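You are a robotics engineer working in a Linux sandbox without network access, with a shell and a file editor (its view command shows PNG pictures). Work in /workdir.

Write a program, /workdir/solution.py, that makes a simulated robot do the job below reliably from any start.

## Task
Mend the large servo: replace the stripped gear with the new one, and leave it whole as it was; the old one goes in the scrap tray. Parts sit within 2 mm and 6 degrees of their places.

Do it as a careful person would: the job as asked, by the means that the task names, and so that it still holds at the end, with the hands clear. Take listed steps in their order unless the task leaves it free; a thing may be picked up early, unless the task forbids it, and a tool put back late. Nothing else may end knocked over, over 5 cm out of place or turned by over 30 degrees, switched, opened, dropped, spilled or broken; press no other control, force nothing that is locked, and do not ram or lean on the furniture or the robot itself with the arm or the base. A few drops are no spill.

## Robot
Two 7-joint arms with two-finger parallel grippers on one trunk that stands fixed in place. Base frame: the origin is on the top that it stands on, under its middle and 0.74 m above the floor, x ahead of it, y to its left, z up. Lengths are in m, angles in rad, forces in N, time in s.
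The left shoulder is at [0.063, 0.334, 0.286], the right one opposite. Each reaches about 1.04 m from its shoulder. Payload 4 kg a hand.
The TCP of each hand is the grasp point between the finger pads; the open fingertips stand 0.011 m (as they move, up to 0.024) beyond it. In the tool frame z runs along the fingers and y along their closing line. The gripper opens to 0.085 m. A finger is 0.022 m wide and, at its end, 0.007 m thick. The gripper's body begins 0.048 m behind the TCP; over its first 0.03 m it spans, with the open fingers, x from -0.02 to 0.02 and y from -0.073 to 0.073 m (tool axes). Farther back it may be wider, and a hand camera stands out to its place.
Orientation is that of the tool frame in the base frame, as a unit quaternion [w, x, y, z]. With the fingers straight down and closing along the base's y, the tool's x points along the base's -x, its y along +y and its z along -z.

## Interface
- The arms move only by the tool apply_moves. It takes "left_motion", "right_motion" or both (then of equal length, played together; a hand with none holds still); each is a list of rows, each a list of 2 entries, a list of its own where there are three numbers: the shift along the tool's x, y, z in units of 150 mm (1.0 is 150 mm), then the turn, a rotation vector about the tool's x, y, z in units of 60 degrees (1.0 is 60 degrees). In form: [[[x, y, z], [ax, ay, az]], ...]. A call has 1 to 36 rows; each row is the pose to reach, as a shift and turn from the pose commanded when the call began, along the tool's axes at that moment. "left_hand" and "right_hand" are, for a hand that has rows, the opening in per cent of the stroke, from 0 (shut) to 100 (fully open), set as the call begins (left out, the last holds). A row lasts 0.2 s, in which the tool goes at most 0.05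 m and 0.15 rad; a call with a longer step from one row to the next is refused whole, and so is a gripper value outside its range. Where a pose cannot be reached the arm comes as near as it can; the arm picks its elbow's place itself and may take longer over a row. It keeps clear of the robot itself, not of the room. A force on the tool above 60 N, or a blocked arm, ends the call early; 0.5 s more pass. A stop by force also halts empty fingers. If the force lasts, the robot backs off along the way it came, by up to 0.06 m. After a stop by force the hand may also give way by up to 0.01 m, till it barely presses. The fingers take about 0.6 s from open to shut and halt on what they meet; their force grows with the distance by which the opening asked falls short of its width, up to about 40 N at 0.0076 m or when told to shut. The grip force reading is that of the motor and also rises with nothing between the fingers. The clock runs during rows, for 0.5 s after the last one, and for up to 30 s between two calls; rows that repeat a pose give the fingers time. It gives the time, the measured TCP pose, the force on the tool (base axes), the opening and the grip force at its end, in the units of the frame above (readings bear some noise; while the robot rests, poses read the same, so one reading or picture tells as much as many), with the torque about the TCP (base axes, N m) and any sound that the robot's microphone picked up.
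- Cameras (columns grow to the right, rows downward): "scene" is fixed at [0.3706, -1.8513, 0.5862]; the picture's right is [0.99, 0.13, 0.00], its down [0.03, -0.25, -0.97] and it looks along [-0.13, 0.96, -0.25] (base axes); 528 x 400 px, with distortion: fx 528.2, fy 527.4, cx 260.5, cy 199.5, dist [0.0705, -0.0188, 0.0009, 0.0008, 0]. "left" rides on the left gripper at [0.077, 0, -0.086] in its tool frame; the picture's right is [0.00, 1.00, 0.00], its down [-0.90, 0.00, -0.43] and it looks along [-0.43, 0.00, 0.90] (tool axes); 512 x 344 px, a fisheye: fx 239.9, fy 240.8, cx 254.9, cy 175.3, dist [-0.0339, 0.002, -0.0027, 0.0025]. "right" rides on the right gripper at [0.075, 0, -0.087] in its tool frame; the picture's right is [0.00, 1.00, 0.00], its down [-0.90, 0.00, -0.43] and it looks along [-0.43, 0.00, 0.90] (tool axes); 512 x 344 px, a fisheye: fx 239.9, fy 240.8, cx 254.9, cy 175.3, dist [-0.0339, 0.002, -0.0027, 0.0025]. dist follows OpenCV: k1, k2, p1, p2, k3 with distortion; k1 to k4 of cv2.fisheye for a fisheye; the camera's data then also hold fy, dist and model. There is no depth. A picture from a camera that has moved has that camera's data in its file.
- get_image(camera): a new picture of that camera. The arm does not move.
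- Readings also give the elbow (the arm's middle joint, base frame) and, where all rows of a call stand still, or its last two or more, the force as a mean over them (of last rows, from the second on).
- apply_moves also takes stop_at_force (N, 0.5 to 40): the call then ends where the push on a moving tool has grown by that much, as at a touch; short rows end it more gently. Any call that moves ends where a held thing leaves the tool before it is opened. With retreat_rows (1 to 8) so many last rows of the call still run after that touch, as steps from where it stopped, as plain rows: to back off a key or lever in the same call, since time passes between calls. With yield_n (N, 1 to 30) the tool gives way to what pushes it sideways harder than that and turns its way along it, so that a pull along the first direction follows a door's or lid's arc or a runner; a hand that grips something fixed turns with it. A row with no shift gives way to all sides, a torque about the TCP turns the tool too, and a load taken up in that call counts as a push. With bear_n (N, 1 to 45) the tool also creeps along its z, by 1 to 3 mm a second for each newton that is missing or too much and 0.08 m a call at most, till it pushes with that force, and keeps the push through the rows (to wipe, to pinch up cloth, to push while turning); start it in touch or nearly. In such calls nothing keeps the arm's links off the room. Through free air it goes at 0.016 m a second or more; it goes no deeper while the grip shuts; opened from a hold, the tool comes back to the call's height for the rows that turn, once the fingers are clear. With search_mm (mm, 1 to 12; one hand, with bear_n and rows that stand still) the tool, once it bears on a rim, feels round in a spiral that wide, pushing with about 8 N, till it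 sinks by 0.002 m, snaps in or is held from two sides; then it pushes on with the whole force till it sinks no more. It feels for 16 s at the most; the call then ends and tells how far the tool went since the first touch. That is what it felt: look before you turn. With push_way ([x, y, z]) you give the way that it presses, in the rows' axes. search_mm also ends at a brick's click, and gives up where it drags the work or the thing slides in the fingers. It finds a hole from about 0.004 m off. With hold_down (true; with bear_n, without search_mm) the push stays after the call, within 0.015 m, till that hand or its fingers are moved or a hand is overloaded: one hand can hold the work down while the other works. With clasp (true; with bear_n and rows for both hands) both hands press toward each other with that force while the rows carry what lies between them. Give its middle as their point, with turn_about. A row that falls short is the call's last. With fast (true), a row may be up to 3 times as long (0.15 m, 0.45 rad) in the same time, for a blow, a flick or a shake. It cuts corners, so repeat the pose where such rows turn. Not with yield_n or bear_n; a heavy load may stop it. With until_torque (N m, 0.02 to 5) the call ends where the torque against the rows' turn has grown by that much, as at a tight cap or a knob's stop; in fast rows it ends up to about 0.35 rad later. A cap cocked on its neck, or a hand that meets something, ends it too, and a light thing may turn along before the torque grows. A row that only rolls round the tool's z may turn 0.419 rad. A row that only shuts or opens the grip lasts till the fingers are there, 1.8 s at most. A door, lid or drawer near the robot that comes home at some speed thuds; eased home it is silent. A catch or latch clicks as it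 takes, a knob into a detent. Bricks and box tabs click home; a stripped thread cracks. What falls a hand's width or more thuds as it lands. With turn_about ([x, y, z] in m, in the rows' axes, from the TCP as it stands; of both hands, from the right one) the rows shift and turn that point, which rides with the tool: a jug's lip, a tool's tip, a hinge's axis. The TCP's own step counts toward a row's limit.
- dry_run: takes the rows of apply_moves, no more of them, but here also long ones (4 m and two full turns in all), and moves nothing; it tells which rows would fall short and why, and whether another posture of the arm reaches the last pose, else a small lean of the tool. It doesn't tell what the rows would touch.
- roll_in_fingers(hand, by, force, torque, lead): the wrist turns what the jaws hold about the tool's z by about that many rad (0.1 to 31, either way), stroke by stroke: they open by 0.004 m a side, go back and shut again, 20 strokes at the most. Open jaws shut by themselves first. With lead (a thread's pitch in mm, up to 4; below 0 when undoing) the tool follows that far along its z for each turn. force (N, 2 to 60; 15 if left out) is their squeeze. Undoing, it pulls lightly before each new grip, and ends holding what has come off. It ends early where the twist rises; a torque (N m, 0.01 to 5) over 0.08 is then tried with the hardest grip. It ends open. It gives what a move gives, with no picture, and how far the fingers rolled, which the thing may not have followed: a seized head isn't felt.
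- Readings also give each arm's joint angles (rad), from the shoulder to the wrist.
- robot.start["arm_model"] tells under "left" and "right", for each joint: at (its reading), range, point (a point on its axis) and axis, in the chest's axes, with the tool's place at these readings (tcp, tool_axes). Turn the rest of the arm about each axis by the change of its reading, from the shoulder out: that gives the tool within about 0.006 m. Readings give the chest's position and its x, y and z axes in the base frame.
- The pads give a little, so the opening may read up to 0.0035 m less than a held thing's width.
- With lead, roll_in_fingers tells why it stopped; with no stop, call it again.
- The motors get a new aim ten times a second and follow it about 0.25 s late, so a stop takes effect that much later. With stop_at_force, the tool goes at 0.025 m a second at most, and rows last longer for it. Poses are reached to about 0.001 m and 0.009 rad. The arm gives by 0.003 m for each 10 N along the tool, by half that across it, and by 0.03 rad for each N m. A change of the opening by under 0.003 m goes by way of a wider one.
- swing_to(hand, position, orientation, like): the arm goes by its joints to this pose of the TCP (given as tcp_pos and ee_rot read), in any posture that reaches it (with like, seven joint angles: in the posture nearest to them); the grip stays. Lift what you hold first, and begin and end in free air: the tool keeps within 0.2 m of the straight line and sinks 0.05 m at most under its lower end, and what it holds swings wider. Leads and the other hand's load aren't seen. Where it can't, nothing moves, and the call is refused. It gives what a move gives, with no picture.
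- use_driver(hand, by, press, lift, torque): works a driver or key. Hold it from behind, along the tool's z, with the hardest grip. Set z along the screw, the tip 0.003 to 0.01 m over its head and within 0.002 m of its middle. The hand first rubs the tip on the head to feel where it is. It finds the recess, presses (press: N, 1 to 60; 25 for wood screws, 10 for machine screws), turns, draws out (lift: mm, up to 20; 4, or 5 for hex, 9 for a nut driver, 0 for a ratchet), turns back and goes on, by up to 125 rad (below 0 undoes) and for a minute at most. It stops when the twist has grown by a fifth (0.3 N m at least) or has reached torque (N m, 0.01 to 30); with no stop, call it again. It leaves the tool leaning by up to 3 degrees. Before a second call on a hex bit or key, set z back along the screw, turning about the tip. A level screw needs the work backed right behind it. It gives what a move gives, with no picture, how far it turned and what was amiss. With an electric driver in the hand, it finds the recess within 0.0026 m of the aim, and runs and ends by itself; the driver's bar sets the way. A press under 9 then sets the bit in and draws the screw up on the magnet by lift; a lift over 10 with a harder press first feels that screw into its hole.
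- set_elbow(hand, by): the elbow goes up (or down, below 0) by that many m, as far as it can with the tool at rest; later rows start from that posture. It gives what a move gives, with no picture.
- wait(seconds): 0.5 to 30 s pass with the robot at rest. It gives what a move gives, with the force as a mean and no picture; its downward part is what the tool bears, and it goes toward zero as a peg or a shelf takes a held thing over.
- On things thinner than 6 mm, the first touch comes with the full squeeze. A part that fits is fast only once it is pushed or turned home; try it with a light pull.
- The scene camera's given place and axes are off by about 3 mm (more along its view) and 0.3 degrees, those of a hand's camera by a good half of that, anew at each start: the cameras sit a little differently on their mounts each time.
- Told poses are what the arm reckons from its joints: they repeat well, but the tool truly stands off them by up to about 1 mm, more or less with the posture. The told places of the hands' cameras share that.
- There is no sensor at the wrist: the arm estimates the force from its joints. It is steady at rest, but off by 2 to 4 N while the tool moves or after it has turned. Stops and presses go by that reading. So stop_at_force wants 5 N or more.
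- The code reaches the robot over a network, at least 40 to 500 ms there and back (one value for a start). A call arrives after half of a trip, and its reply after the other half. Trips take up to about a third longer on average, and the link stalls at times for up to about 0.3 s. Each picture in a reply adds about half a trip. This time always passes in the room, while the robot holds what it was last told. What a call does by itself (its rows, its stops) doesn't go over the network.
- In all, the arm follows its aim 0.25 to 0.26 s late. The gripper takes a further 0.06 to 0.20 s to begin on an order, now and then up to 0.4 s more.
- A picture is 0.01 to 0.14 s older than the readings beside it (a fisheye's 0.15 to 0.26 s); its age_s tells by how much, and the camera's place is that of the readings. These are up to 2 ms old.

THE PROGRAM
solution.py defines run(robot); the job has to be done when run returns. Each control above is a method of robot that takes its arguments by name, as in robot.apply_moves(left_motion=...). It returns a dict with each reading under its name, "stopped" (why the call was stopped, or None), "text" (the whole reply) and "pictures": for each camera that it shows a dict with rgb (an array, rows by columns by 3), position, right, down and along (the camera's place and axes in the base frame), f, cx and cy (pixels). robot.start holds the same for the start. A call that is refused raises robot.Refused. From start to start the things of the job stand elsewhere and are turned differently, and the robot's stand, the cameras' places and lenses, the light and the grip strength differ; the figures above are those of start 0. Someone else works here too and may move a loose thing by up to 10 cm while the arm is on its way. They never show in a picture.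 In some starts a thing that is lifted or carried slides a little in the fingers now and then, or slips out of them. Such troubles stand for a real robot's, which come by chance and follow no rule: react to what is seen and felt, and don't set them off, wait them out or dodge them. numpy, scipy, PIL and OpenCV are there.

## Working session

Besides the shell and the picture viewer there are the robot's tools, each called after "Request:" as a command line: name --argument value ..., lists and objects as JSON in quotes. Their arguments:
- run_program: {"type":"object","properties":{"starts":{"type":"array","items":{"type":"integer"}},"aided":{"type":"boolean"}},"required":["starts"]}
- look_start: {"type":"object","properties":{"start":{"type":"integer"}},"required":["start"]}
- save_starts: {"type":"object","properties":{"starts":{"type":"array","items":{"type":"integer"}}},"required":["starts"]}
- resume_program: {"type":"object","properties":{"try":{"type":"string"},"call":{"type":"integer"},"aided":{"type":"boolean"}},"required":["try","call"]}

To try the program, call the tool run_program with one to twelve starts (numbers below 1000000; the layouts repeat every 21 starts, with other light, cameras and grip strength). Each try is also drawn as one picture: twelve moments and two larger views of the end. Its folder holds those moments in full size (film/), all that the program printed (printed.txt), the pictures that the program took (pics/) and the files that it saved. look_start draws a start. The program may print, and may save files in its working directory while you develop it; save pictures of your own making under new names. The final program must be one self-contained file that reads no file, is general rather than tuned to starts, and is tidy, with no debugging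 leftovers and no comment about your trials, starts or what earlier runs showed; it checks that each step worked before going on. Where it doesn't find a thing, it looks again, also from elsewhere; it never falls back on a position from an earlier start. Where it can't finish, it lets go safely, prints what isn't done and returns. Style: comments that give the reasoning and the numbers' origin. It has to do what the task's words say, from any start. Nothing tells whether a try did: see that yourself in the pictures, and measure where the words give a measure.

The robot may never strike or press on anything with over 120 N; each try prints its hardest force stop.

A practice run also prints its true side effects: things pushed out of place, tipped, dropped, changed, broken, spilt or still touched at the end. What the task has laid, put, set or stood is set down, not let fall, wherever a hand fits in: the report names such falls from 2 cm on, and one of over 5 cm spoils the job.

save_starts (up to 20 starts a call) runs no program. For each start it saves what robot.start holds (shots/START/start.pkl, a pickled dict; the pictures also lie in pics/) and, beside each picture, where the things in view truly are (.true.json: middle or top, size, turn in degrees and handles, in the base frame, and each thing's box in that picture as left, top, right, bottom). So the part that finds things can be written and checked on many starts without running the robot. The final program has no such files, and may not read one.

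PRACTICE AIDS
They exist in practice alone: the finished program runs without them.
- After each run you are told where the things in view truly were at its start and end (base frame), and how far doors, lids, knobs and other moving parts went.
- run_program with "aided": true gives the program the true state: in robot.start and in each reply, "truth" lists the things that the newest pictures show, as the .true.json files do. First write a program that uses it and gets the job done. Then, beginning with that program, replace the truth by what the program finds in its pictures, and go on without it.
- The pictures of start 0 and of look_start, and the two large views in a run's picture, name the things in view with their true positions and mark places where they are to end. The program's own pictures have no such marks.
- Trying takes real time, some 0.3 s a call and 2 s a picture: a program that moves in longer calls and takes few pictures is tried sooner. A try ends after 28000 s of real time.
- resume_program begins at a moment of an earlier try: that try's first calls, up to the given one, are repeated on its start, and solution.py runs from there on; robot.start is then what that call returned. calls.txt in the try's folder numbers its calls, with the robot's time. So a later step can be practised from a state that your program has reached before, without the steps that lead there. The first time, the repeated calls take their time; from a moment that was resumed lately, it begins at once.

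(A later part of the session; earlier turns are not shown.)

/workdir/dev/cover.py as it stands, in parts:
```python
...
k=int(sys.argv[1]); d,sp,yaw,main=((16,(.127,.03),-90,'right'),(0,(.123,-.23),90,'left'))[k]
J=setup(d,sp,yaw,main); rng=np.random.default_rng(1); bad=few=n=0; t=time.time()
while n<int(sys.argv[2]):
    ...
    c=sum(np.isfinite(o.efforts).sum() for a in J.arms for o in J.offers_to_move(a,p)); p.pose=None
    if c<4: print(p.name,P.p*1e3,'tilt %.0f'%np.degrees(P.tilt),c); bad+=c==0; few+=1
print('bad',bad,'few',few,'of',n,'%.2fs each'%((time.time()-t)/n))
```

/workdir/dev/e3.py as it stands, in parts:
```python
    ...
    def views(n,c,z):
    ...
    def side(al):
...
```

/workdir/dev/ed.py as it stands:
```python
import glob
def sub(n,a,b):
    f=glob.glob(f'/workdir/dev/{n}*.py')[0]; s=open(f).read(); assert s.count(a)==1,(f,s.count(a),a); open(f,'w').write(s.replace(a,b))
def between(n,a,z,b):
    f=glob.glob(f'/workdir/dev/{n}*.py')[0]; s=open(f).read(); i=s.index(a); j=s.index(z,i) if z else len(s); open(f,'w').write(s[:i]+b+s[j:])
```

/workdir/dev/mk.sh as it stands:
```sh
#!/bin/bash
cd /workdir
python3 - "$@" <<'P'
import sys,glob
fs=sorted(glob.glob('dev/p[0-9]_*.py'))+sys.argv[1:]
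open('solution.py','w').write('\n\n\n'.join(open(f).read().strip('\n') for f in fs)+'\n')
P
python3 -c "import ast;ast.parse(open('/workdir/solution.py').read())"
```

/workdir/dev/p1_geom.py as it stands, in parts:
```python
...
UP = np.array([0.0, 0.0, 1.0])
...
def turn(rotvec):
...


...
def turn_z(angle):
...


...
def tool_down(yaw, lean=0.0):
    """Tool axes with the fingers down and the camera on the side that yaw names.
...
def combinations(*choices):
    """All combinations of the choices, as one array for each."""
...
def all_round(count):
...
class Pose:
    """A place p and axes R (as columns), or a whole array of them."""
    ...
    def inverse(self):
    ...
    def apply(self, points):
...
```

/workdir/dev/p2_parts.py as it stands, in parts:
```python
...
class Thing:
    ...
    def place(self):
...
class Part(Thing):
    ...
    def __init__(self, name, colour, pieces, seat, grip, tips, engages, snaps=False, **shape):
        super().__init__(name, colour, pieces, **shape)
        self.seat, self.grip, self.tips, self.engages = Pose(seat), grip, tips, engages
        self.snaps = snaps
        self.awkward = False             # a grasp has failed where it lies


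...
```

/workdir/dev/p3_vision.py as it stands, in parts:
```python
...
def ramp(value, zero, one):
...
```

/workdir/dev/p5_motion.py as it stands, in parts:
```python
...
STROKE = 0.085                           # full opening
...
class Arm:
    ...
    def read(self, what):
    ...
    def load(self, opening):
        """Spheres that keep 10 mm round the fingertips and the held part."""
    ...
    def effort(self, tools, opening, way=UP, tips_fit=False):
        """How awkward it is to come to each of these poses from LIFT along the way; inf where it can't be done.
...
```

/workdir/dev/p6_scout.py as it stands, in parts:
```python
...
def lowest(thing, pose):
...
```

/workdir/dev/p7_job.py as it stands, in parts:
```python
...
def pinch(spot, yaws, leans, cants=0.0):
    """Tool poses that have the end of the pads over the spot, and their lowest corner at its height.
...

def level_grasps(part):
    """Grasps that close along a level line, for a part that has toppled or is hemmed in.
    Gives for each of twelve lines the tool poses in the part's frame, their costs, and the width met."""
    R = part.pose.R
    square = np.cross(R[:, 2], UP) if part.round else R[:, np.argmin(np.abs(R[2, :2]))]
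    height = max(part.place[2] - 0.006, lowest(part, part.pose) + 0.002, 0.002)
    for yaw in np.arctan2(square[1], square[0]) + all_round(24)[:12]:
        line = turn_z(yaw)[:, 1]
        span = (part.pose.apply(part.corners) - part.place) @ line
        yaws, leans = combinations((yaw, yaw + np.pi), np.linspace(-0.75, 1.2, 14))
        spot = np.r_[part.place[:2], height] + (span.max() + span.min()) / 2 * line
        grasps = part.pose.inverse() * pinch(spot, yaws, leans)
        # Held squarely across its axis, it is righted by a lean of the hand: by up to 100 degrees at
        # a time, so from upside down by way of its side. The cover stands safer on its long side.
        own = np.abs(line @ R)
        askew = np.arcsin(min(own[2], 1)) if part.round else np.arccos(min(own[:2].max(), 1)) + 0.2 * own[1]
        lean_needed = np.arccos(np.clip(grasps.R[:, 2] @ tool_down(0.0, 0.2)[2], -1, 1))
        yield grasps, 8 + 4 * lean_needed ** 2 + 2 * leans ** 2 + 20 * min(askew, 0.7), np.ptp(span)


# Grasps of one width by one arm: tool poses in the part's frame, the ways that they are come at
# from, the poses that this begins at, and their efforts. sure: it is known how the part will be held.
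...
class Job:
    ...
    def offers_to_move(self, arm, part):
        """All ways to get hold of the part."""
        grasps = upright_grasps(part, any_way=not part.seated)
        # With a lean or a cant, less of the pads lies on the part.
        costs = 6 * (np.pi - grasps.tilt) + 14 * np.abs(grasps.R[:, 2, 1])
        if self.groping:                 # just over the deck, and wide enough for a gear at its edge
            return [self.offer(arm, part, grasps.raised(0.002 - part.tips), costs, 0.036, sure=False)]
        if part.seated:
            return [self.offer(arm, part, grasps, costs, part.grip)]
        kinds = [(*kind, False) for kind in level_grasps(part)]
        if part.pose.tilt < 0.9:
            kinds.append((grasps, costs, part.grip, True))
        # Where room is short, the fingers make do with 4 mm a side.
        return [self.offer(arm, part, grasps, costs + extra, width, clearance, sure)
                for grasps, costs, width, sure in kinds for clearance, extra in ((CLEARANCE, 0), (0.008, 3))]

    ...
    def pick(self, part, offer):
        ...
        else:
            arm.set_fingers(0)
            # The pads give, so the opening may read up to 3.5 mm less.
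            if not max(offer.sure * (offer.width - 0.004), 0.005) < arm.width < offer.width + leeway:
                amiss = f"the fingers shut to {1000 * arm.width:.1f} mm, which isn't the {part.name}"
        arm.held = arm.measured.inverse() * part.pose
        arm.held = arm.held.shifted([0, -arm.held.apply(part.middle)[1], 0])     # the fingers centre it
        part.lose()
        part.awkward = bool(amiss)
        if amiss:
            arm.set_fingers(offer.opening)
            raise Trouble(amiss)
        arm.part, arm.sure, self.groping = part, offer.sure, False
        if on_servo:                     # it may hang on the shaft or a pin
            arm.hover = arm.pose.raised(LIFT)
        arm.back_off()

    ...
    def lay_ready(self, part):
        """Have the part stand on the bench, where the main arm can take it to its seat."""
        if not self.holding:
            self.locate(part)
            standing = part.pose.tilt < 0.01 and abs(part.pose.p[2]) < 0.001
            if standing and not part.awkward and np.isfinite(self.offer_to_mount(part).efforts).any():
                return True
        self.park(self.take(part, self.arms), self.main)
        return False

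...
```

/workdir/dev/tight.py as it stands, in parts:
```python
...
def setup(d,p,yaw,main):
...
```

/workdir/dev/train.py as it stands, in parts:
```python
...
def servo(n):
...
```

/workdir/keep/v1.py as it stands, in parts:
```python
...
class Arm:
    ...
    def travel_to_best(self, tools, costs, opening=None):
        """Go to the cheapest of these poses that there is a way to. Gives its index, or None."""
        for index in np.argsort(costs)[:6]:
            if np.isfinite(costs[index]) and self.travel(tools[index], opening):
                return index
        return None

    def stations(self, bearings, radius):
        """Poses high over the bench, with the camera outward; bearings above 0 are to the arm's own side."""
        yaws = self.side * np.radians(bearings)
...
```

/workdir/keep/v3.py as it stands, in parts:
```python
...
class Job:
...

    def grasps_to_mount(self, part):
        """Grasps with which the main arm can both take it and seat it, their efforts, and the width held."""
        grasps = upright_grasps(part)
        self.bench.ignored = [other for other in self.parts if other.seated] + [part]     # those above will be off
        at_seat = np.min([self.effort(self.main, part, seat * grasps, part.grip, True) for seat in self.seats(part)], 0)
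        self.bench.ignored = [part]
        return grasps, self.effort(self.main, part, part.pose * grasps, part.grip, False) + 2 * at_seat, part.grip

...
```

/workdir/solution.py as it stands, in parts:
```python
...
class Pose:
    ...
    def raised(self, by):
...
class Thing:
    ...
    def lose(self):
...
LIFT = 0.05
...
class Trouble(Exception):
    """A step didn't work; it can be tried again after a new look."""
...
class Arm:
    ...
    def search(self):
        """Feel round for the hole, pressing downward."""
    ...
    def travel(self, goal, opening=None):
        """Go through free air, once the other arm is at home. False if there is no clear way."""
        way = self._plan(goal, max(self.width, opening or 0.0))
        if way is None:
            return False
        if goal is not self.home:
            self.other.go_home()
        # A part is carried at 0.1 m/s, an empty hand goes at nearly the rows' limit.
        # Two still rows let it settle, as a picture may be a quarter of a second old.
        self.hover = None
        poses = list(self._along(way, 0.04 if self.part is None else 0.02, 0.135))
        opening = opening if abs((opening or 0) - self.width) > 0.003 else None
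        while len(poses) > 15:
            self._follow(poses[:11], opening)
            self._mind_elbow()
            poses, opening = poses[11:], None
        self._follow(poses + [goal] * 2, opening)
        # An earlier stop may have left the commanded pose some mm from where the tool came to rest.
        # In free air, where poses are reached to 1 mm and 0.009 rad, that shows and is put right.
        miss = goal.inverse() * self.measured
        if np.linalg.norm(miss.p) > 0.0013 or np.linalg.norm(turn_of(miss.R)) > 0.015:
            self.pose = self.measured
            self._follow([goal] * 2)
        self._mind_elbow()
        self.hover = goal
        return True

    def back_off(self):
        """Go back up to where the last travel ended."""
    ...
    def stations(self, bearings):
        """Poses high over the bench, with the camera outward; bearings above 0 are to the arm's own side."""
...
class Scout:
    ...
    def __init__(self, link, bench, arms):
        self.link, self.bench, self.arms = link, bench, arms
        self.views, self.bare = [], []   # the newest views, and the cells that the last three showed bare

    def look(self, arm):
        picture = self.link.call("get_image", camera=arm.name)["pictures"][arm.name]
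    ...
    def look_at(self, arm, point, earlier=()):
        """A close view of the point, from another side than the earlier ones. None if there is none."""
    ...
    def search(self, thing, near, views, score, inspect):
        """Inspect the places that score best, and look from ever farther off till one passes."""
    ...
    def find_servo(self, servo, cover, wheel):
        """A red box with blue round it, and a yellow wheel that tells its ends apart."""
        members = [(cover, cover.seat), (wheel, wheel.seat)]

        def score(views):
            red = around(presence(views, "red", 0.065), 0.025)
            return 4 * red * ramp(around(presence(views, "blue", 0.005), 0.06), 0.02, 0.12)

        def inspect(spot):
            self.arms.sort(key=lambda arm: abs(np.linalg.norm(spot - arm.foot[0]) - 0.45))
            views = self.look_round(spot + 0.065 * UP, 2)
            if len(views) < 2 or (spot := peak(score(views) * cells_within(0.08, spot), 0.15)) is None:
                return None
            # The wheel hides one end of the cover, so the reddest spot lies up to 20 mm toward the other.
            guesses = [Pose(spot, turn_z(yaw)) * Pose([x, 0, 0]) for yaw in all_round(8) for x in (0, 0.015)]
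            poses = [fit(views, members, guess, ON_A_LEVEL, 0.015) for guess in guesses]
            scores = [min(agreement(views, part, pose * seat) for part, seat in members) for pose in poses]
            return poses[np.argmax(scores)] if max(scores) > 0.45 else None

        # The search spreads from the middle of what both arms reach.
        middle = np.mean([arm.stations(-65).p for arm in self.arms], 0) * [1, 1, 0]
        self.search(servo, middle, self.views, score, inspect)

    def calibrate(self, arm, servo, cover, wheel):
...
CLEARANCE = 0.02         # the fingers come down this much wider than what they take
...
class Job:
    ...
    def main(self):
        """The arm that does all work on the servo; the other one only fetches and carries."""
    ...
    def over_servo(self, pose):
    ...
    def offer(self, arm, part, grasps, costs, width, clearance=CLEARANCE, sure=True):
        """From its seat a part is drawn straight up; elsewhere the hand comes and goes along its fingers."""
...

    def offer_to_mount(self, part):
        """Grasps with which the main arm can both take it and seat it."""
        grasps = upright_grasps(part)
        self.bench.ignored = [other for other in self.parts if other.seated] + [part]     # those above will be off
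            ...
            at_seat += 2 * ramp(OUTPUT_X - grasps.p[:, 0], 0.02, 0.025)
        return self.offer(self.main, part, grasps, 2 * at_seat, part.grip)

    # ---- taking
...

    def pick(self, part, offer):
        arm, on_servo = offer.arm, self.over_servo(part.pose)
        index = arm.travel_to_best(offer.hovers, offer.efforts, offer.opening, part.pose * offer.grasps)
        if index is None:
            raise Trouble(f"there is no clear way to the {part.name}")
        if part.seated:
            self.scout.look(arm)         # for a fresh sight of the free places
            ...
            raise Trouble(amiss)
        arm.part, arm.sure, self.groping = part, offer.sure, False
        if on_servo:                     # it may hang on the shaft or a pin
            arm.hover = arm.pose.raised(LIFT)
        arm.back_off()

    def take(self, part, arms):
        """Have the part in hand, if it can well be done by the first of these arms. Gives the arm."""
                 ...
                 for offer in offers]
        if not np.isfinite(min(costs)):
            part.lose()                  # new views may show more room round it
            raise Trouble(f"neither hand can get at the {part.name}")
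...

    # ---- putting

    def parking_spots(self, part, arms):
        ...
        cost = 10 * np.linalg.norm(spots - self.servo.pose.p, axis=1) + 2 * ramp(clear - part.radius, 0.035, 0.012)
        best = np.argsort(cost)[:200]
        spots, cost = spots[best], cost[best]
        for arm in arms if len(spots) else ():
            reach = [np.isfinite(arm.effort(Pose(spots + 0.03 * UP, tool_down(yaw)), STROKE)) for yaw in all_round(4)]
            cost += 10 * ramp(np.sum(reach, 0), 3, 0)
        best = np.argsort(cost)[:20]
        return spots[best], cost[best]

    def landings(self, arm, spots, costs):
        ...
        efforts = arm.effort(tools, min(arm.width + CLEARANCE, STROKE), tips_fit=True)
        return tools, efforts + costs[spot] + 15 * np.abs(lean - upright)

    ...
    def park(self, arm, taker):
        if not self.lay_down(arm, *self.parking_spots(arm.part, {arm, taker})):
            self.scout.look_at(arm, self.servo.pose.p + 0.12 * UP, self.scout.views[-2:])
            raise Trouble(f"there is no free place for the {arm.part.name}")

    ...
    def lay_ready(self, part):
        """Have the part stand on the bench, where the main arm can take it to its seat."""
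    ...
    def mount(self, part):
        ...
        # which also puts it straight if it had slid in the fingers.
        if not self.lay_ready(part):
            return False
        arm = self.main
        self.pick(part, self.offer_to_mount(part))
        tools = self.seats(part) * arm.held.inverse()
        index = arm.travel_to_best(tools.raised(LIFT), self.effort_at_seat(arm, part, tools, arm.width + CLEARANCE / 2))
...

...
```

```bash
cd /workdir && python3 - <<'E'
s=open('dev/cover.py').read()
s=s.replace("if c<4: print(","if c<4: BAD.append((J.parts.index(p),P.p,P.R,c)); print(").replace("bad=few=n=0","BAD=[]; bad=few=n=0")+"pickle.dump(BAD,open(f'/tmp/bad{k}.pkl','wb'))\n"
open('dev/cover.py','w').write(s)
E
(python3 dev/cover.py 0 600 > /tmp/c0.txt & python3 dev/cover.py 1 600 > /tmp/c1.txt; wait); tail -qn1 /tmp/c0.txt /tmp/c1.txt
cat > dev/cover2.py <<'E'
import sys,os; os.environ['OMP_NUM_THREADS']='1'; os.environ['OPENBLAS_NUM_THREADS']='1'
exec(open('/workdir/dev/tight.py').read())
k=int(sys.argv[1]); J=setup(*((16,(.127,.03),-90,'right'),(0,(.123,-.23),90,'left'))[k])
tot={}
for i,p,R,c in load(f'/tmp/bad{k}.pkl'):
    part=J.parts[i]; part.pose=Pose(p,R); J.bench.ignored=[part]; C=part.pose.apply(part.corners)
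    square = np.cross(R[:, 2], UP) if part.round else R[:, np.argmin(np.abs(R[2, :2]))]
    height = max(part.place[2] - 0.006, lowest(part, part.pose) + 0.002, 0.002); top=C[:,2].max()-.007
    rows=[]
    for yaw in np.arctan2(square[1], square[0]) + all_round(24)[:12]:
      for cant in (0,.25,-.25,.5,-.5):
        line=(turn_z(yaw)@turn([cant,0,0]))[:,1]; span=(C-part.place)@line; w=np.ptp(span)
        ahead=turn_z(yaw)[:,0]; ex=(C-part.place)@ahead
        flip,lean,al,h=combinations((0,1),np.linspace(-.75,1.2,14),(0,1,2),(0,1))
        spot=part.place+(span.max()+span.min())/2*line; spot=spot*[1,1,0]+np.outer(np.array([0,ex.max()-.002,ex.min()+.002])[al],ahead)+np.outer(np.array([height,top])[h],UP)
        T=pinch(spot,yaw+np.pi*flip,lean,cant*(1-2*flip))
        for a in J.arms:
            ok=np.isfinite(a.effort(T,min(w+.008,STROKE),-T.axis)); rows+=[(abs(cant),x,y) for x,y in zip(al[ok],h[ok])]
    part.pose=None; r=np.array(rows).reshape(-1,3)
    res={(cm,am,hm):int(((r[:,0]<=cm)&(r[:,1]<=am)&(r[:,2]<=hm)).sum()) for cm in (0,.25,.5) for am in (0,2) for hm in (0,1)}
    for q in res: tot[q]=tot.get(q,0)+(res[q]+c==0)
    if res[(.5,2,1)]<4: print(part.name,p*1e3,c,list(res.values()))
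print(tot)
E
```

```text
bad 28 few 35 of 600 0.43s each
bad 17 few 28 of 600 0.42s each
```

```bash
cd /workdir && (python3 dev/cover2.py 0 > /tmp/d0.txt 2>&1 & python3 dev/cover2.py 1 > /tmp/d1.txt 2>&1; wait); cat /tmp/d0.txt /tmp/d1.txt
```

```text
{(0, 0, 0): np.int64(28), (0, 0, 1): np.int64(16), (0, 2, 0): np.int64(19), (0, 2, 1): np.int64(4), (0.25, 0, 0): np.int64(8), (0.25, 0, 1): np.int64(0), (0.25, 2, 0): np.int64(1), (0.25, 2, 1): np.int64(0), (0.5, 0, 0): np.int64(1), (0.5, 0, 1): np.int64(0), (0.5, 2, 0): np.int64(0), (0.5, 2, 1): np.int64(0)}
new gear [  97.24 -289.63   16.15] 0 [0, 0, 0, 0, 0, 0, 0, 0, 0, 0, 0, 0]
{(0, 0, 0): np.int64(17), (0, 0, 1): np.int64(15), (0, 2, 0): np.int64(9), (0, 2, 1): np.int64(9), (0.25, 0, 0): np.int64(11), (0.25, 0, 1): np.int64(5), (0.25, 2, 0): np.int64(8), (0.25, 2, 1): np.int64(5), (0.5, 0, 0): np.int64(7), (0.5, 0, 1): np.int64(1), (0.5, 2, 0): np.int64(6), (0.5, 2, 1): np.int64(1)}
```

```bash
cd /workdir && cat > /tmp/e.py <<'E'
exec(open('dev/ed.py').read())
between('p7','def level_grasps(part):','# Grasps of one width by one arm','''def rough_grasps(part):
    """Grasps for a part that has toppled or is hemmed in, by their closing lines.
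    Gives for each line the tool poses in the part's frame, their costs, and the width met."""
    R, corners = part.pose.R, part.pose.apply(part.corners)
    square = np.cross(R[:, 2], UP) if part.round else R[:, np.argmin(np.abs(R[2, :2]))]
    deep, top = max(part.place[2] - 0.006, lowest(part, part.pose) + 0.002, 0.002), corners[:, 2].max()
    flips, leans, heights = combinations((0, np.pi), np.linspace(-0.75, 1.2, 14), (deep, max(deep, top - 0.007)))
    for yaw, cant in itertools.product(np.arctan2(*square[1::-1]) + all_round(24)[:12], (0, 0.25, -0.25, 0.5, -0.5)):
        line = (turn_z(yaw) @ turn([cant, 0, 0]))[:, 1]
        span = (corners - part.place) @ line
        spots = (part.place + (span.max() + span.min()) / 2 * line) * [1, 1, 0] + np.outer(heights, UP)
        grasps = part.pose.inverse() * pinch(spots, yaw + flips, leans, cant * np.cos(flips))
        # Held squarely across its axis, it is righted by a lean of the hand: by up to 100 degrees at
        # a time, so from upside down by way of its side. The cover stands safer on its long side.
        own = np.abs(line @ R)
        askew = np.arcsin(min(own[2], 1)) if part.round else np.arccos(min(own[:2].max(), 1)) + 0.2 * own[1]
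        lean_needed = np.arccos(np.clip(grasps.R[:, 2] @ tool_down(0.0, 0.2)[2], -1, 1))
        # A cant, or a hold on no more than its top, is for the tightest places; least of all where that top tapers.
        taper = np.ptp(span[corners[:, 2] > top - 0.0065]) - np.ptp(span[corners[:, 2] > top - 0.002])
        makeshift = 25 * abs(cant) + (heights > deep) * (6 + 16 * ramp(taper, 0.001, 0.005))
        yield grasps, 8 + 4 * lean_needed ** 2 + 2 * leans ** 2 + 20 * min(askew, 0.7) + makeshift, np.ptp(span)


''')
sub('p7','for kind in level_grasps(part)','for kind in rough_grasps(part)')
E
python3 /tmp/e.py; grep -n level_grasps dev/*.py
cat > dev/cover3.py <<'E'
import sys,os,time; os.environ['OMP_NUM_THREADS']='1'; os.environ['OPENBLAS_NUM_THREADS']='1'
exec(open('/workdir/dev/tight.py').read())
k=int(sys.argv[1]); J=setup(*((16,(.127,.03),-90,'right'),(0,(.123,-.23),90,'left'))[k])
np.set_printoptions(precision=0)
for i,p,R,c in load(f'/tmp/bad{k}.pkl')[:16]:
    part=J.parts[i]; part.pose=Pose(p,R); J.bench.ignored=[part]; t=time.time()
    O=[o for a in J.arms for o in J.offers_to_move(a,part)]; o=min(O,key=lambda o:o.efforts.min()+8*J.arms.index(o.arm)); j=np.argmin(o.efforts); T=part.pose*o.grasps[j]
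    print(part.name[:6],p*1e3,'tilt %.0f n %d'%(np.degrees(part.pose.tilt),sum(np.isfinite(q.efforts).sum() for q in O)),o.arm.name[0],'e %.0f w %.0f op %.0f cant %.2f lean %.2f tipz %.0f'%(o.efforts[j],o.width*1e3,o.opening*1e3,T.R[2,1],T.R[2,0],T.apply([0,0,.024])[2]*1e3),'%.1fs'%(time.time()-t)); part.pose=None
E
(python3 dev/cover3.py 0 > /tmp/d0.txt 2>&1 & python3 dev/cover3.py 1 > /tmp/d1.txt 2>&1; wait); cat /tmp/d0.txt /tmp/d1.txt
```

```text
drive  [60. 24. 14.] tilt 90 n 59 r e 28 w 29 op 49 cant 0.25 lean -0.55 tipz 16 2.7s
gear c [-54.  30.  34.] tilt 90 n 73 l e 38 w 56 op 76 cant -0.25 lean 0.90 tipz 40 2.5s
new ge [ 65. -15.  12.] tilt 90 n 84 l e 26 w 24 op 44 cant 0.25 lean 0.76 tipz 17 2.7s
new ge [118. -25.  16.] tilt 90 n 295 r e 33 w 24 op 44 cant 0.25 lean -0.14 tipz 14 2.7s
drive  [70. 19. 14.] tilt 90 n 20 r e 55 w 26 op 34 cant -0.48 lean 0.60 tipz 19 2.3s
new ge [91. 52. 16.] tilt 90 n 92 r e 54 w 21 op 29 cant 0.25 lean -0.00 tipz 23 2.4s
new ge [ 91. -18.  16.] tilt 90 n 268 r e 44 w 21 op 29 cant -0.25 lean -0.29 tipz 15 2.5s
drive  [64. 21. 16.] tilt 180 n 22 r e 49 w 29 op 49 cant -0.25 lean -0.55 tipz 10 1.8s
new ge [68. 15. 12.] tilt 90 n 41 r e 41 w 23 op 43 cant 0.00 lean 0.56 tipz 12 1.7s
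output [ 56. -23.  12.] tilt 90 n 31 r e 48 w 35 op 55 cant -0.00 lean -0.56 tipz 23 1.8s
drive  [103. -40.  18.] tilt 90 n 462 r e 44 w 22 op 42 cant -0.25 lean -0.55 tipz 20 1.9s
drive  [65. 53. 16.] tilt 180 n 95 r e 48 w 29 op 49 cant 0.25 lean -0.55 tipz 10 2.3s
new ge [-58. -46.  12.] tilt 90 n 82 r e 48 w 24 op 44 cant 0.25 lean 0.84 tipz 18 1.8s
output [66. 38. 12.] tilt 90 n 58 r e 42 w 35 op 55 cant -0.25 lean -0.55 tipz 14 2.3s
output [60. 24. 12.] tilt 90 n 45 r e 38 w 30 op 50 cant 0.25 lean -0.55 tipz 14 2.1s
new ge [67. -1. 12.] tilt 90 n 24 r e 45 w 24 op 44 cant 0.00 lean -0.56 tipz 12 2.4s
output [  64. -241.   16.] tilt 113 n 314 l e 41 w 34 op 54 cant -0.00 lean -0.43 tipz 11 1.9s
new ge [ 114. -285.   16.] tilt 90 n 40 l e 55 w 22 op 42 cant 0.48 lean 0.50 tipz 31 1.9s
new ge [   0. -335.   12.] tilt 90 n 65 r e 43 w 20 op 40 cant 0.25 lean -0.66 tipz 16 1.7s
output [ 111. -295.    8.] tilt 45 n 39 l e 56 w 30 op 50 cant -0.00 lean -0.68 tipz 34 2.5s
new ge [ 132. -322.   13.] tilt 125 n 446 r e 40 w 23 op 43 cant -0.00 lean -0.68 tipz 13 1.8s
new ge [  97. -290.   16.] tilt 90 n 5 r e 56 w 25 op 45 cant -0.48 lean -0.60 tipz 33 1.9s
drive  [  68. -262.    0.] tilt 0 n 22 r e 37 w 29 op 37 cant 0.25 lean -0.55 tipz 17 2.3s
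drive  [ 124. -346.   14.] tilt 90 n 86 l e 47 w 28 op 48 cant -0.25 lean 0.84 tipz 19 1.6s
output [ 122. -330.   12.] tilt 90 n 121 l e 43 w 34 op 54 cant -0.25 lean -0.55 tipz 14 1.7s
new ge [ 113. -291.   16.] tilt 90 n 30 l e 62 w 23 op 31 cant 0.48 lean 0.50 tipz 31 1.7s
new ge [ 159. -245.   17.] tilt 125 n 326 l e 34 w 25 op 45 cant 0.00 lean 0.93 tipz 20 1.7s
new ge [ 137. -293.   16.] tilt 90 n 219 l e 45 w 24 op 44 cant -0.25 lean -0.42 tipz 28 2.3s
new ge [  76. -235.   20.] tilt 180 n 201 r e 39 w 24 op 44 cant -0.00 lean -0.68 tipz 20 2.2s
new ge [ 138. -295.   16.] tilt 90 n 255 l e 52 w 20 op 40 cant -0.25 lean -0.42 tipz 28 1.9s
drive  [  38. -263.   14.] tilt 90 n 94 r e 41 w 20 op 40 cant -0.00 lean -0.68 tipz 15 2.4s
drive  [  66. -236.   14.] tilt 90 n 244 l e 48 w 26 op 34 cant -0.25 lean 0.29 tipz 13 2.6s
```

```bash
cd /workdir && cat > /tmp/e.py <<'E'
exec(open('dev/ed.py').read())
sub('p2','''        self.awkward = False             # a grasp has failed where it lies
''','''        self.misses = 0                  # attempts to take it since it was last held
''')
sub('p7','''        part.awkward = bool(amiss)
''','')
sub('p7','''    def pick(self, part, offer):
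        arm, on_servo = offer.arm, self.over_servo(part.pose)
''','''    def pick(self, part, offer):
        """Take the part by one of these grasps. False if there is no clear way to any."""
        arm, on_servo = offer.arm, self.over_servo(part.pose)
        part.misses += 1
''')
sub('p7','''            raise Trouble(f"there is no clear way to the {part.name}")
''','''            return False
''')
sub('p7','''        arm.part, arm.sure, self.groping = part, offer.sure, False
''','''        arm.part, arm.sure, part.misses, self.groping = part, offer.sure, 0, False
''')
sub('p7','''            arm.hover = arm.pose.raised(LIFT)
        arm.back_off()
''','''            arm.hover = arm.pose.raised(LIFT)
        arm.back_off()
        return True
''')
between('p7','        if not np.isfinite(min(costs)):\n            part.lose()','    # ---- putting','''        for index in np.argsort(costs)[:6]:
            if self.pick(part, offers[index]):
                return offers[index].arm
        part.lose()                      # new views may show more room round it
        raise Trouble(f"neither hand can get at the {part.name}")

''')
sub('p7','''            if standing and not part.awkward and np.isfinite''','''            # Where it has been missed twice, it is first moved to a better place by any grasp that will do.
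            if standing and part.misses < 2 and np.isfinite''')
sub('p7','''        if not self.lay_ready(part):
            return False
        arm = self.main
        self.pick(part, self.offer_to_mount(part))
''','''        if not (self.lay_ready(part) and self.pick(part, self.offer_to_mount(part))):
            return False
        arm = self.main
''')
E
python3 /tmp/e.py; bash dev/mk.sh; awk 'length>120' solution.py; python3 dev/fake.py slip $(seq 0 20)
```

```text
0(0) OK 364s cpu 24 pics 43 carries 10 slip new gear 90 the new gear slipped out of the fingers. Done 
1(1) OK 325s cpu 20 pics 41 carries 9 slip output gear 113 the output gear slipped out of the fingers. Done 
2(2) OK 280s cpu 13 pics 34 carries 8 Done 
3(3) OK 315s cpu 21 pics 39 carries 10 slip new gear 0 the new gear slipped out of the fingers. Done 
4(4) OK 415s cpu 33 pics 52 carries 12 slip output gear 180 the output gear slipped out of the fingers. Done 
5(5) OK 369s cpu 25 pics 42 carries 10 slip output gear 45 the output gear slipped out of the fingers. Done 
6(6) FAIL 646s cpu 76 pics 57 carries 26 slip gear cover 177 the gear cover slipped out of the fingers. Not done: fitting the gear cover (the gear cover slipped out of the fingers). Not done: fitting the drive w || : fitting the gear cover (the gear cover slipped out of the fingers).
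7(7) OK 277s cpu 12 pics 32 carries 8 Done 
8(8) OK 267s cpu 10 pics 32 carries 8 Done 
9(9) OK 260s cpu 10 pics 32 carries 8 Done 
10(10) OK 294s cpu 18 pics 40 carries 9 slip stripped gear 90 the stripped gear slipped out of the fingers. Done 
11(11) OK 302s cpu 21 pics 37 carries 9 slip new gear 0 the new gear slipped out of the fingers. Done 
12(12) OK 431s cpu 36 pics 54 carries 12 slip drive wheel 90 the drive wheel slipped out of the fingers. Done 
13(13) OK 367s cpu 32 pics 48 carries 11 slip output gear 90 the output gear slipped out of the fingers. Done 
14(14) OK 323s cpu 23 pics 41 carries 9 slip drive wheel 49 the drive wheel slipped out of the fingers. Done 
15(15) OK 413s cpu 37 pics 47 carries 11 slip gear cover 90 the gear cover slipped out of the fingers. Done 
16(16) OK 293s cpu 14 pics 32 carries 8 Done 
17(17) OK 295s cpu 21 pics 38 carries 10 slip new gear 0 the new gear slipped out of the fingers. Done 
18(18) OK 346s cpu 27 pics 43 carries 11 slip new gear 90 the new gear slipped out of the fingers. Done 
19(19) OK 268s cpu 13 pics 32 carries 8 Done 
20(20) OK 373s cpu 33 pics 47 carries 10 slip drive wheel 90 the drive wheel slipped out of the fingers. Done 
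```

```bash
cd /workdir && grep -nE "SLIP|found gear|TROUBLE|set_fingers<pick|feel<lay_down" /tmp/fake/6/log.txt | sed -n '14,50p' | cut -c1-190
```

```text
129:[127 195s]     l set_fingers<pick<mount 3 [ 180.2 -120.    42.5] yaw 15.1 tilt 180.0 err [-0.  0. -0.] F [0. 0. 0.] w 8.0 elb 0 q 0.72 0.00 -0.00 0.65 -1.57
145:[141 218s]     l set_fingers<pick<mount 3 [ 260.  -265.1   33.3] yaw -90.0 tilt 159.9 err [-0.  0. -0.] F [0. 0. 0.] w 36.0 elb 0 q 0.86 0.00 -0.32 0.42 0.66
146:[141 218s] !! SLIP gear cover [ 267.1 -273.2   25.5] 176.6335393365169
147:[142 219s] TROUBLE the gear cover slipped out of the fingers | ['']
160:[157 235s] found gear cover [ 267.2 -273.2   25. ] yaw 21.3 tilt 177.0 TRUE [0.267, -0.273, 0.025] z  yaw 21 tilt 177
173:[167 253s]     r set_fingers<pick<take 3 [ 263.8 -268.7   32.3] yaw 110.5 tilt 137.0 err [-0. -0. -0.] F [0. 0. 0.] w 69.1 elb 0 q 0.82 0.00 0.87 0.71 -0.06
182:[176 273s]     r feel<lay_down<park 8 [  56.  -752.8   36.7] yaw 141.3 tilt 120.4 err [-0. -0.  0.] F [0. 0. 0.] w 69.1 elb 0 q 1.26 0.00 0.48 1.73 -2.75
183:[177 276s]     r feel<lay_down<park 10 [  56.  -752.8   21.4] yaw 141.3 tilt 120.4 err [-0. -0. -0.] F [0. 0. 0.] w 69.1 elb 0 q 1.29 0.00 0.48 1.72 -2.76
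195:[191 290s] found gear cover [  50.1 -749.3   20.2] yaw 48.3 tilt 89.2 TRUE [0.05, -0.748, 0.018] z  yaw 48 tilt 90
202:[198 301s]     r set_fingers<pick<take 3 [  34.  -736.8   40.3] yaw 135.9 tilt 145.6 err [-0. -0. -0.] F [0. 0. 0.] w 68.7 elb 0 q 0.71 0.00 -1.61 0.57 -0.29
207:[204 314s]     r feel<lay_down<park 8 [ 104.5 -665.1   42.8] yaw 18.3 tilt 147.3 err [-0. -0. -0.] F [0. 0. 0.] w 68.7 elb 0 q 0.75 0.00 -0.64 0.84 2.71
208:[205 316s]     r feel<lay_down<park 10 [ 104.5 -665.1   34.6] yaw 18.3 tilt 147.3 err [-0. -0. -0.] F [0. 0. 0.] w 68.7 elb 0 q 0.77 0.00 -0.65 0.83 2.73
227:[223 338s] found gear cover [ 121.4 -659.9    0. ] yaw -71.1 tilt 0.0 TRUE [0.121, -0.66, 0.0] z  yaw -71 tilt 0
238:[231 352s]     r set_fingers<pick<take 3 [ 122.9 -658.    30. ] yaw -71.3 tilt 180.0 err [-0. -0. -0.] F [0. 0. 0.] w 36.0 elb 0 q 0.58 0.00 0.00 0.33 0.14
241:[235 360s]     r feel<lay_down<park 8 [  20. -600.   42.] yaw -101.1 tilt 180.0 err [-0.  0. -0.] F [0. 0. 0.] w 36.0 elb 0 q 0.49 0.00 0.00 0.24 -0.05
242:[236 362s]     r feel<lay_down<park 10 [  20. -600.   30.] yaw -101.1 tilt 180.0 err [-0.  0. -0.] F [0. 0. 0.] w 36.0 elb 0 q 0.53 0.00 0.00 0.19 -0.05
250:[244 371s]     r set_fingers<pick<take 3 [  22.  -600.4   30. ] yaw -101.2 tilt 180.0 err [-0.  0. -0.] F [0. 0. 0.] w 36.0 elb 0 q 0.53 0.00 0.00 0.19 -0.06
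253:[248 377s]     r feel<lay_down<park 8 [  20. -600.   42.] yaw -101.1 tilt 180.0 err [-0. -0. -0.] F [0. 0. 0.] w 36.0 elb 0 q 0.49 0.00 0.00 0.24 -0.05
254:[249 379s]     r feel<lay_down<park 10 [  20. -600.   30.] yaw -101.1 tilt 180.0 err [-0. -0. -0.] F [0. 0. 0.] w 36.0 elb 0 q 0.53 0.00 0.00 0.19 -0.05
262:[257 388s]     r set_fingers<pick<take 3 [  22.1 -600.4   30. ] yaw -101.1 tilt 180.0 err [-0.  0. -0.] F [0. 0. 0.] w 36.0 elb 0 q 0.53 0.00 0.00 0.19 -0.05
265:[261 395s]     r feel<lay_down<park 8 [ 120. -640.   42.] yaw -71.1 tilt 180.0 err [-0. -0. -0.] F [0. 0. 0.] w 36.0 elb 0 q 0.53 0.00 0.00 0.33 0.14
266:[262 397s]     r feel<lay_down<park 10 [ 120. -640.   30.] yaw -71.1 tilt 180.0 err [-0. -0. -0.] F [0. 0. 0.] w 36.0 elb 0 q 0.57 0.00 0.00 0.29 0.14
274:[270 406s]     r set_fingers<pick<take 3 [ 121.9 -639.3   30. ] yaw -71.2 tilt 180.0 err [-0. -0. -0.] F [0. 0. 0.] w 36.0 elb 0 q 0.57 0.00 0.00 0.29 0.13
277:[274 412s]     r feel<lay_down<park 8 [ 120. -640.   42.] yaw -71.1 tilt 180.0 err [-0. -0. -0.] F [0. 0. 0.] w 36.0 elb 0 q 0.53 0.00 0.00 0.33 0.14
278:[275 414s]     r feel<lay_down<park 10 [ 120. -640.   30.] yaw -71.1 tilt 180.0 err [-0. -0. -0.] F [0. 0. 0.] w 36.0 elb 0 q 0.57 0.00 0.00 0.29 0.14
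286:[283 423s]     r set_fingers<pick<take 3 [ 122.  -639.3   30. ] yaw -71.1 tilt 180.0 err [-0. -0. -0.] F [0. 0. 0.] w 36.0 elb 0 q 0.57 0.00 0.00 0.29 0.13
289:[287 429s]     r feel<lay_down<park 8 [ 120. -640.   42.] yaw -71.1 tilt 180.0 err [-0. -0. -0.] F [0. 0. 0.] w 36.0 elb 0 q 0.53 0.00 0.00 0.33 0.14
290:[288 431s]     r feel<lay_down<park 10 [ 120. -640.   30.] yaw -71.1 tilt 180.0 err [-0. -0. -0.] F [0. 0. 0.] w 36.0 elb 0 q 0.57 0.00 0.00 0.29 0.14
298:[296 440s]     r set_fingers<pick<take 3 [ 121.9 -639.3   30. ] yaw -71.1 tilt 180.0 err [-0. -0. -0.] F [0. 0. 0.] w 36.0 elb 0 q 0.57 0.00 0.00 0.29 0.13
301:[300 447s]     r feel<lay_down<park 8 [  20. -700.   42.] yaw -101.1 tilt 180.0 err [-0. -0. -0.] F [0. 0. 0.] w 36.0 elb 0 q 0.59 0.00 0.00 0.45 -0.09
302:[301 449s]     r feel<lay_down<park 10 [  20. -700.   30.] yaw -101.1 tilt 180.0 err [-0. -0. -0.] F [0. 0. 0.] w 36.0 elb 0 q 0.62 0.00 0.00 0.41 -0.09
310:[309 458s]     r set_fingers<pick<take 3 [  22.  -700.4   30. ] yaw -101.1 tilt 180.0 err [-0. -0. -0.] F [0. 0. 0.] w 36.0 elb 0 q 0.62 0.00 0.00 0.41 -0.09
313:[313 464s]     r feel<lay_down<park 8 [  20. -700.   42.] yaw -101.1 tilt 180.0 err [-0. -0. -0.] F [0. 0. 0.] w 36.0 elb 0 q 0.59 0.00 0.00 0.45 -0.09
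314:[314 466s]     r feel<lay_down<park 10 [  20. -700.   30.] yaw -101.1 tilt 180.0 err [-0. -0. -0.] F [0. 0. 0.] w 36.0 elb 0 q 0.62 0.00 0.00 0.41 -0.09
322:[322 475s]     r set_fingers<pick<take 3 [  22.  -700.6   30. ] yaw -101.1 tilt 180.0 err [-0. -0. -0.] F [0. 0. 0.] w 36.0 elb 0 q 0.62 0.00 0.00 0.41 -0.09
325:[326 481s]     r feel<lay_down<park 8 [  20. -700.   42.] yaw -101.1 tilt 180.0 err [-0. -0. -0.] F [0. 0. 0.] w 36.0 elb 0 q 0.59 0.00 0.00 0.45 -0.09
326:[327 483s]     r feel<lay_down<park 10 [  20. -700.   30.] yaw -101.1 tilt 180.0 err [-0. -0. -0.] F [0. 0. 0.] w 36.0 elb 0 q 0.62 0.00 0.00 0.41 -0.09
```

```bash
cd /workdir && cat > /tmp/e.py <<'E'
exec(open('dev/ed.py').read())
sub('p7','''        best = np.argsort(cost)[:200]
        spots, cost = spots[best], cost[best]
''','')
sub('p7','''            cost += 10 * ramp(np.sum(reach, 0), 3, 0)
''','''            cost += np.where(np.any(reach, 0), 10 * ramp(np.sum(reach, 0), 3, 0), np.inf)
''')
sub('p7','''            self.scout.look_at(arm, self.servo.pose.p + 0.12 * UP, self.scout.views[-2:])
''','''            elsewhere = self.servo.pose.p if taker is arm else self.scout.middle
            self.scout.look_at(arm, elsewhere + 0.12 * UP, self.scout.views[-2:])
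''')
sub('p6','''        # The search spreads from the middle of what both arms reach.
        middle = np.mean([arm.stations(-65).p for arm in self.arms], 0) * [1, 1, 0]
        self.search(servo, middle, self.views, score, inspect)
''','''        self.search(servo, self.middle, self.views, score, inspect)
''')
sub('p6','''that the last three showed bare
''','''that the last three showed bare
        self.middle = np.mean([arm.stations(-65).p for arm in arms], 0) * [1, 1, 0]      # of what both arms reach
''')
E
python3 /tmp/e.py; bash dev/mk.sh; awk 'length>120' solution.py; python3 dev/fake.py slip 6 $(seq 21 50) | cut -c1-150
```

```text
6(6) OK 673s cpu 85 pics 62 carries 25 slip gear cover 177 the gear cover slipped out of the fingers. there is no free place for the gear cover. Done 
21(0) OK 387s cpu 32 pics 48 carries 11 slip output gear 90 the output gear slipped out of the fingers. the fingers shut to 19.2 mm, which isn't the n
22(1) OK 340s cpu 27 pics 42 carries 9 slip output gear 113 the output gear slipped out of the fingers. Done 
23(2) OK 273s cpu 12 pics 33 carries 8 slip stripped gear 90 the stripped gear slipped out of the fingers. Done 
24(3) OK 352s cpu 26 pics 44 carries 11 slip new gear 90 the new gear slipped out of the fingers. Done 
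25(4) OK 322s cpu 24 pics 42 carries 9 slip output gear 90 the output gear slipped out of the fingers. Done 
26(5) OK 306s cpu 11 pics 33 carries 8 Done 
27(6) OK 366s cpu 23 pics 43 carries 10 slip gear cover 90 the gear cover slipped out of the fingers. Done 
28(7) OK 308s cpu 16 pics 39 carries 9 slip stripped gear 90 the stripped gear slipped out of the fingers. Done 
29(8) OK 453s cpu 33 pics 72 carries 8 slip stripped gear 90 the stripped gear slipped out of the fingers. Done 
30(9) OK 325s cpu 29 pics 46 carries 10 slip drive wheel 90 the drive wheel slipped out of the fingers. Done 
31(10) OK 323s cpu 21 pics 41 carries 9 slip gear cover 90 the gear cover slipped out of the fingers. Done 
32(11) OK 411s cpu 34 pics 52 carries 12 slip gear cover 90 the gear cover slipped out of the fingers. Done 
33(12) OK 406s cpu 37 pics 53 carries 12 slip drive wheel 90 the drive wheel slipped out of the fingers. Done 
34(13) OK 309s cpu 19 pics 41 carries 9 slip drive wheel 49 the drive wheel slipped out of the fingers. Done 
35(14) OK 296s cpu 16 pics 40 carries 9 slip stripped gear 90 the stripped gear slipped out of the fingers. Done 
36(15) OK 301s cpu 10 pics 32 carries 8 Done 
37(16) OK 295s cpu 10 pics 32 carries 8 Done 
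38(17) OK 361s cpu 25 pics 44 carries 11 slip gear cover 90 the gear cover slipped out of the fingers. Done 
39(18) OK 438s cpu 41 pics 54 carries 13 slip drive wheel 180 the drive wheel slipped out of the fingers. Done 
40(19) OK 459s cpu 42 pics 58 carries 13 slip gear cover 177 the gear cover slipped out of the fingers. Done 
41(20) OK 268s cpu 11 pics 32 carries 8 Done 
42(0) OK 389s cpu 27 pics 48 carries 11 slip output gear 45 the output gear slipped out of the fingers. Done 
43(1) OK 325s cpu 21 pics 44 carries 10 slip drive wheel 49 the drive wheel slipped out of the fingers. Done 
44(2) OK 323s cpu 19 pics 43 carries 9 slip drive wheel 90 the drive wheel slipped out of the fingers. Done 
45(3) OK 388s cpu 29 pics 48 carries 12 slip new gear 125 the new gear slipped out of the fingers. Done 
46(4) OK 339s cpu 21 pics 42 carries 10 slip gear cover 90 the gear cover slipped out of the fingers. Done 
47(5) OK 384s cpu 23 pics 43 carries 10 slip drive wheel 49 the drive wheel slipped out of the fingers. Done 
48(6) OK 362s cpu 22 pics 44 carries 10 slip output gear 45 the output gear slipped out of the fingers. Done 
49(7) OK 364s cpu 24 pics 42 carries 10 slip new gear 90 the new gear slipped out of the fingers. Done 
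50(8) OK 325s cpu 22 pics 42 carries 10 slip gear cover 90 the gear cover slipped out of the fingers. Done 
```

```bash
cd /workdir && cat > dev/sum.sh <<'E'
#!/bin/bash
# sum.sh log : one short line per event
grep -E "SLIP|DROP|found (gear|drive|output|new|stripped)|TROUBLE|set_fingers<pick|set_fingers<let_go|STEP" "$1" | sed -E 's/ err \[[^]]*\] F \[[^]]*\]//; s/ elb.*//; s/set_fingers<//; s/\.[0-9]([] ])/\1/g; s/ +/ /g; s/ \| .*//' | cut -c1-${2:-150}
E
bash dev/sum.sh /tmp/fake/6/log.txt 100 | sed -n '22,70p'
```

```text
[134 208s] l let_go<mount 3 [ 123 -214 94] yaw 15 tilt 180 w 18.0
[135 209s] STEP mount gear cover cpu 13
[141 218s] l pick<mount 3 [ 260. -265 33] yaw -90 tilt 159 w 36.0
[141 218s] !! SLIP gear cover [ 267 -273 25] 176.6335393365169
[142 219s] TROUBLE the gear cover slipped out of the fingers
[157 235s] found gear cover [ 267 -273 25. ] yaw 21 tilt 177 TRUE [0.267, -0.273, 0.025] z yaw 21 ti
[167 253s] r pick<take 3 [ 263 -268 32] yaw 110 tilt 137 w 69.1
[174 268s] r let_go<lay_down 3 [ 294 -167. 35. ] yaw -68 tilt 157 w 79.1
[192 296s] found gear cover [ 296 -169 17] yaw -161 tilt 90 TRUE [0.296, -0.17, 0.018] z yaw -162 ti
[198 304s] l pick<take 3 [ 300 -182 36] yaw -71 tilt 171 w 68.1
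[204 317s] l let_go<lay_down 3 [263 -85 25] yaw 18 tilt 120 w 78.1
[219 334s] found gear cover [279 -80 0. ] yaw -71 tilt 0 TRUE [0.28, -0.08, 0] z yaw -72 tilt 0
[225 342s] l pick<take 3 [279 -80 30. ] yaw -71 tilt 180 w 36.0
[231 353s] l let_go<lay_down 3 [ 280. -260. 30.] yaw -41 tilt 180 w 46.0
[238 361s] l pick<take 3 [ 280. -260. 30.] yaw -41 tilt 180 w 36.0
[244 370s] l let_go<lay_down 3 [ 280. -260. 30.] yaw -41 tilt 180 w 46.0
[251 378s] l pick<take 3 [ 279 -259 30. ] yaw -41 tilt 180 w 36.0
[257 389s] l let_go<lay_down 3 [ 180. -120. 30.] yaw -41 tilt 180 w 46.0
[264 396s] l pick<take 3 [ 180 -120 30. ] yaw -41 tilt 180 w 36.0
[270 407s] l let_go<lay_down 3 [280. -80. 30.] yaw -41 tilt 180 w 46.0
[277 414s] l pick<take 3 [279 -79 30. ] yaw -42 tilt 180 w 36.0
[283 424s] l let_go<lay_down 3 [ 280. -100. 30.] yaw -41 tilt 180 w 46.0
[290 431s] l pick<take 3 [ 280 -100 30. ] yaw -41 tilt 180 w 36.0
[296 441s] l let_go<lay_down 3 [ 280. -100. 30.] yaw -41 tilt 180 w 46.0
[303 448s] l pick<take 3 [279 -99 30. ] yaw -41 tilt 180 w 36.0
[309 460s] l let_go<lay_down 3 [ 240. -260. 30.] yaw -41 tilt 180 w 46.0
[316 467s] l pick<take 3 [ 240 -260 30. ] yaw -41 tilt 180 w 36.0
[322 477s] l let_go<lay_down 3 [ 260. -280. 30.] yaw -41 tilt 180 w 46.0
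[329 484s] l pick<take 3 [ 259 -279 30. ] yaw -41 tilt 180 w 36.0
[335 494s] l let_go<lay_down 3 [ 260. -280. 30.] yaw -41 tilt 180 w 46.0
[342 501s] l pick<take 3 [ 260 -280 30. ] yaw -41 tilt 180 w 36.0
[348 511s] l let_go<lay_down 3 [ 300. -340. 30.] yaw -41 tilt 180 w 46.0
[355 519s] l pick<take 3 [ 307 -347. 31] yaw -41 tilt 170 w 36.0
[360 528s] TROUBLE there is no free place for the gear cover
[365 537s] l let_go<lay_down 3 [ 271. -305 31] yaw -150 tilt 169 w 46.0
[372 545s] l pick<take 3 [ 280. -300. 30.] yaw -149 tilt 180 w 36.0
[378 554s] l let_go<lay_down 3 [ 260. -280. 30.] yaw -150 tilt 180 w 46.0
[385 562s] l pick<take 3 [ 260 -279 30. ] yaw -150 tilt 180 w 36.0
[391 571s] l let_go<lay_down 3 [ 260. -280. 30.] yaw -150 tilt 180 w 46.0
[398 579s] l pick<take 3 [ 259 -280 30. ] yaw -150 tilt 180 w 36.0
[404 590s] l let_go<lay_down 3 [ 200. -100. 30.] yaw -150 tilt 180 w 46.0
[412 603s] l pick<mount 3 [ 187 -107 33] yaw 29 tilt 159 w 36.0
[420 619s] l let_go<mount 3 [ 123 -215 82] yaw -89 tilt 159 w 46.0
[421 621s] STEP mount drive wheel cpu 84
[428 630s] l pick<mount 3 [ 220 -180. 29. ] yaw 15 tilt 180 w 28.0
[435 642s] l let_go<mount 3 [ 123 -214 107. ] yaw 15 tilt 180 w 38.0
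[436 644s] STEP make_fast cpu 84
[440 652s] STEP g cpu 84
[445 659s] STEP scrap stripped gear cpu 85
```

```bash
cd /workdir && cat > /tmp/e.py <<'E'
exec(open('dev/ed.py').read())
sub('p7','''    def offer_to_mount(self, part):
        """Grasps with which the main arm can both take it and seat it."""
''','''    def grasps_to_mount(self, part):
        """Upright grasps, and what it costs the main arm to seat the part with each."""
''')
sub('p7','''        return self.offer(self.main, part, grasps, 2 * at_seat, part.grip)
''','''        return grasps, 2 * at_seat

    def offer_to_mount(self, part):
        return self.offer(self.main, part, *self.grasps_to_mount(part), part.grip)
''')
sub('p7','''        return tools, efforts + costs[spot] + 15''','''        if not part.round:               # it has to be left turned so that it can be taken on to its seat
            (grasps, at_seat), landed = self.grasps_to_mount(part), tools * held
            standing = Pose(spots[spot], turn_z(landed.yaw))
            onward = [self.main.effort(standing * grasps[k], part.grip + CLEARANCE) + at_seat[k]
                      for k in np.argsort(at_seat)[:3]]
            efforts += 8 * (np.isinf(onward).all(0) | (landed.tilt > 0.7))
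        return tools, efforts + costs[spot] + 15''')
E
python3 /tmp/e.py; bash dev/mk.sh; awk 'length>120' solution.py; python3 dev/fake.py slip 6 15 27 40 $(seq 51 74) | sed 's/slipped out of the fingers//' | cut -c1-150
```

```text
6(6) OK 428s cpu 37 pics 48 carries 12 slip gear cover 177 the gear cover . Done 
15(15) OK 413s cpu 35 pics 47 carries 11 slip gear cover 90 the gear cover . Done 
27(6) OK 366s cpu 27 pics 43 carries 10 slip gear cover 90 the gear cover . Done 
40(19) OK 492s cpu 52 pics 63 carries 14 slip gear cover 177 the gear cover . Done 
51(9) OK 247s cpu 12 pics 31 carries 8 slip stripped gear 125 the stripped gear . Done 
52(10) OK 267s cpu 14 pics 33 carries 8 Done 
53(11) OK 432s cpu 37 pics 57 carries 13 slip output gear 180 the output gear . the fingers shut to 31.0 mm, which isn't the output gear. Done 
54(12) OK 301s cpu 23 pics 39 carries 9 Done 
55(13) OK 318s cpu 25 pics 43 carries 10 slip new gear 90 the new gear . Done 
56(14) OK 273s cpu 12 pics 33 carries 8 Done 
57(15) OK 389s cpu 33 pics 48 carries 11 slip new gear 90 the new gear . Done 
58(16) OK 403s cpu 29 pics 47 carries 10 slip output gear 90 the output gear . Done 
59(17) OK 338s cpu 31 pics 44 carries 11 slip drive wheel 90 the drive wheel . Done 
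60(18) OK 288s cpu 20 pics 34 carries 9 Done 
61(19) OK 336s cpu 28 pics 42 carries 10 slip drive wheel 49 the drive wheel . Done 
62(20) OK 318s cpu 32 pics 41 carries 9 slip gear cover 90 the gear cover . Done 
63(0) OK 408s cpu 43 pics 48 carries 11 slip output gear 45 the output gear . the fingers shut to 19.2 mm, which isn't the new gear. Done 
64(1) OK 439s cpu 53 pics 58 carries 13 slip new gear 90 the new gear . Done 
65(2) OK 397s cpu 37 pics 49 carries 11 slip drive wheel 90 the drive wheel . Done 
66(3) OK 401s cpu 45 pics 49 carries 12 slip gear cover 177 the gear cover . Done 
67(4) OK 363s cpu 36 pics 48 carries 11 slip drive wheel 90 the drive wheel . Done 
68(5) OK 350s cpu 30 pics 41 carries 9 slip gear cover 90 the gear cover . Done 
69(6) OK 350s cpu 31 pics 43 carries 10 slip gear cover 90 the gear cover . Done 
70(7) OK 323s cpu 23 pics 40 carries 9 slip stripped gear 90 the stripped gear . Done 
71(8) OK 264s cpu 16 pics 32 carries 8 Done 
72(9) OK 264s cpu 15 pics 31 carries 8 slip stripped gear 125 the stripped gear . Done 
73(10) OK 343s cpu 29 pics 42 carries 10 slip gear cover 90 the gear cover . Done 
74(11) OK 294s cpu 24 pics 36 carries 9 slip stripped gear 0 the stripped gear . Done 
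```

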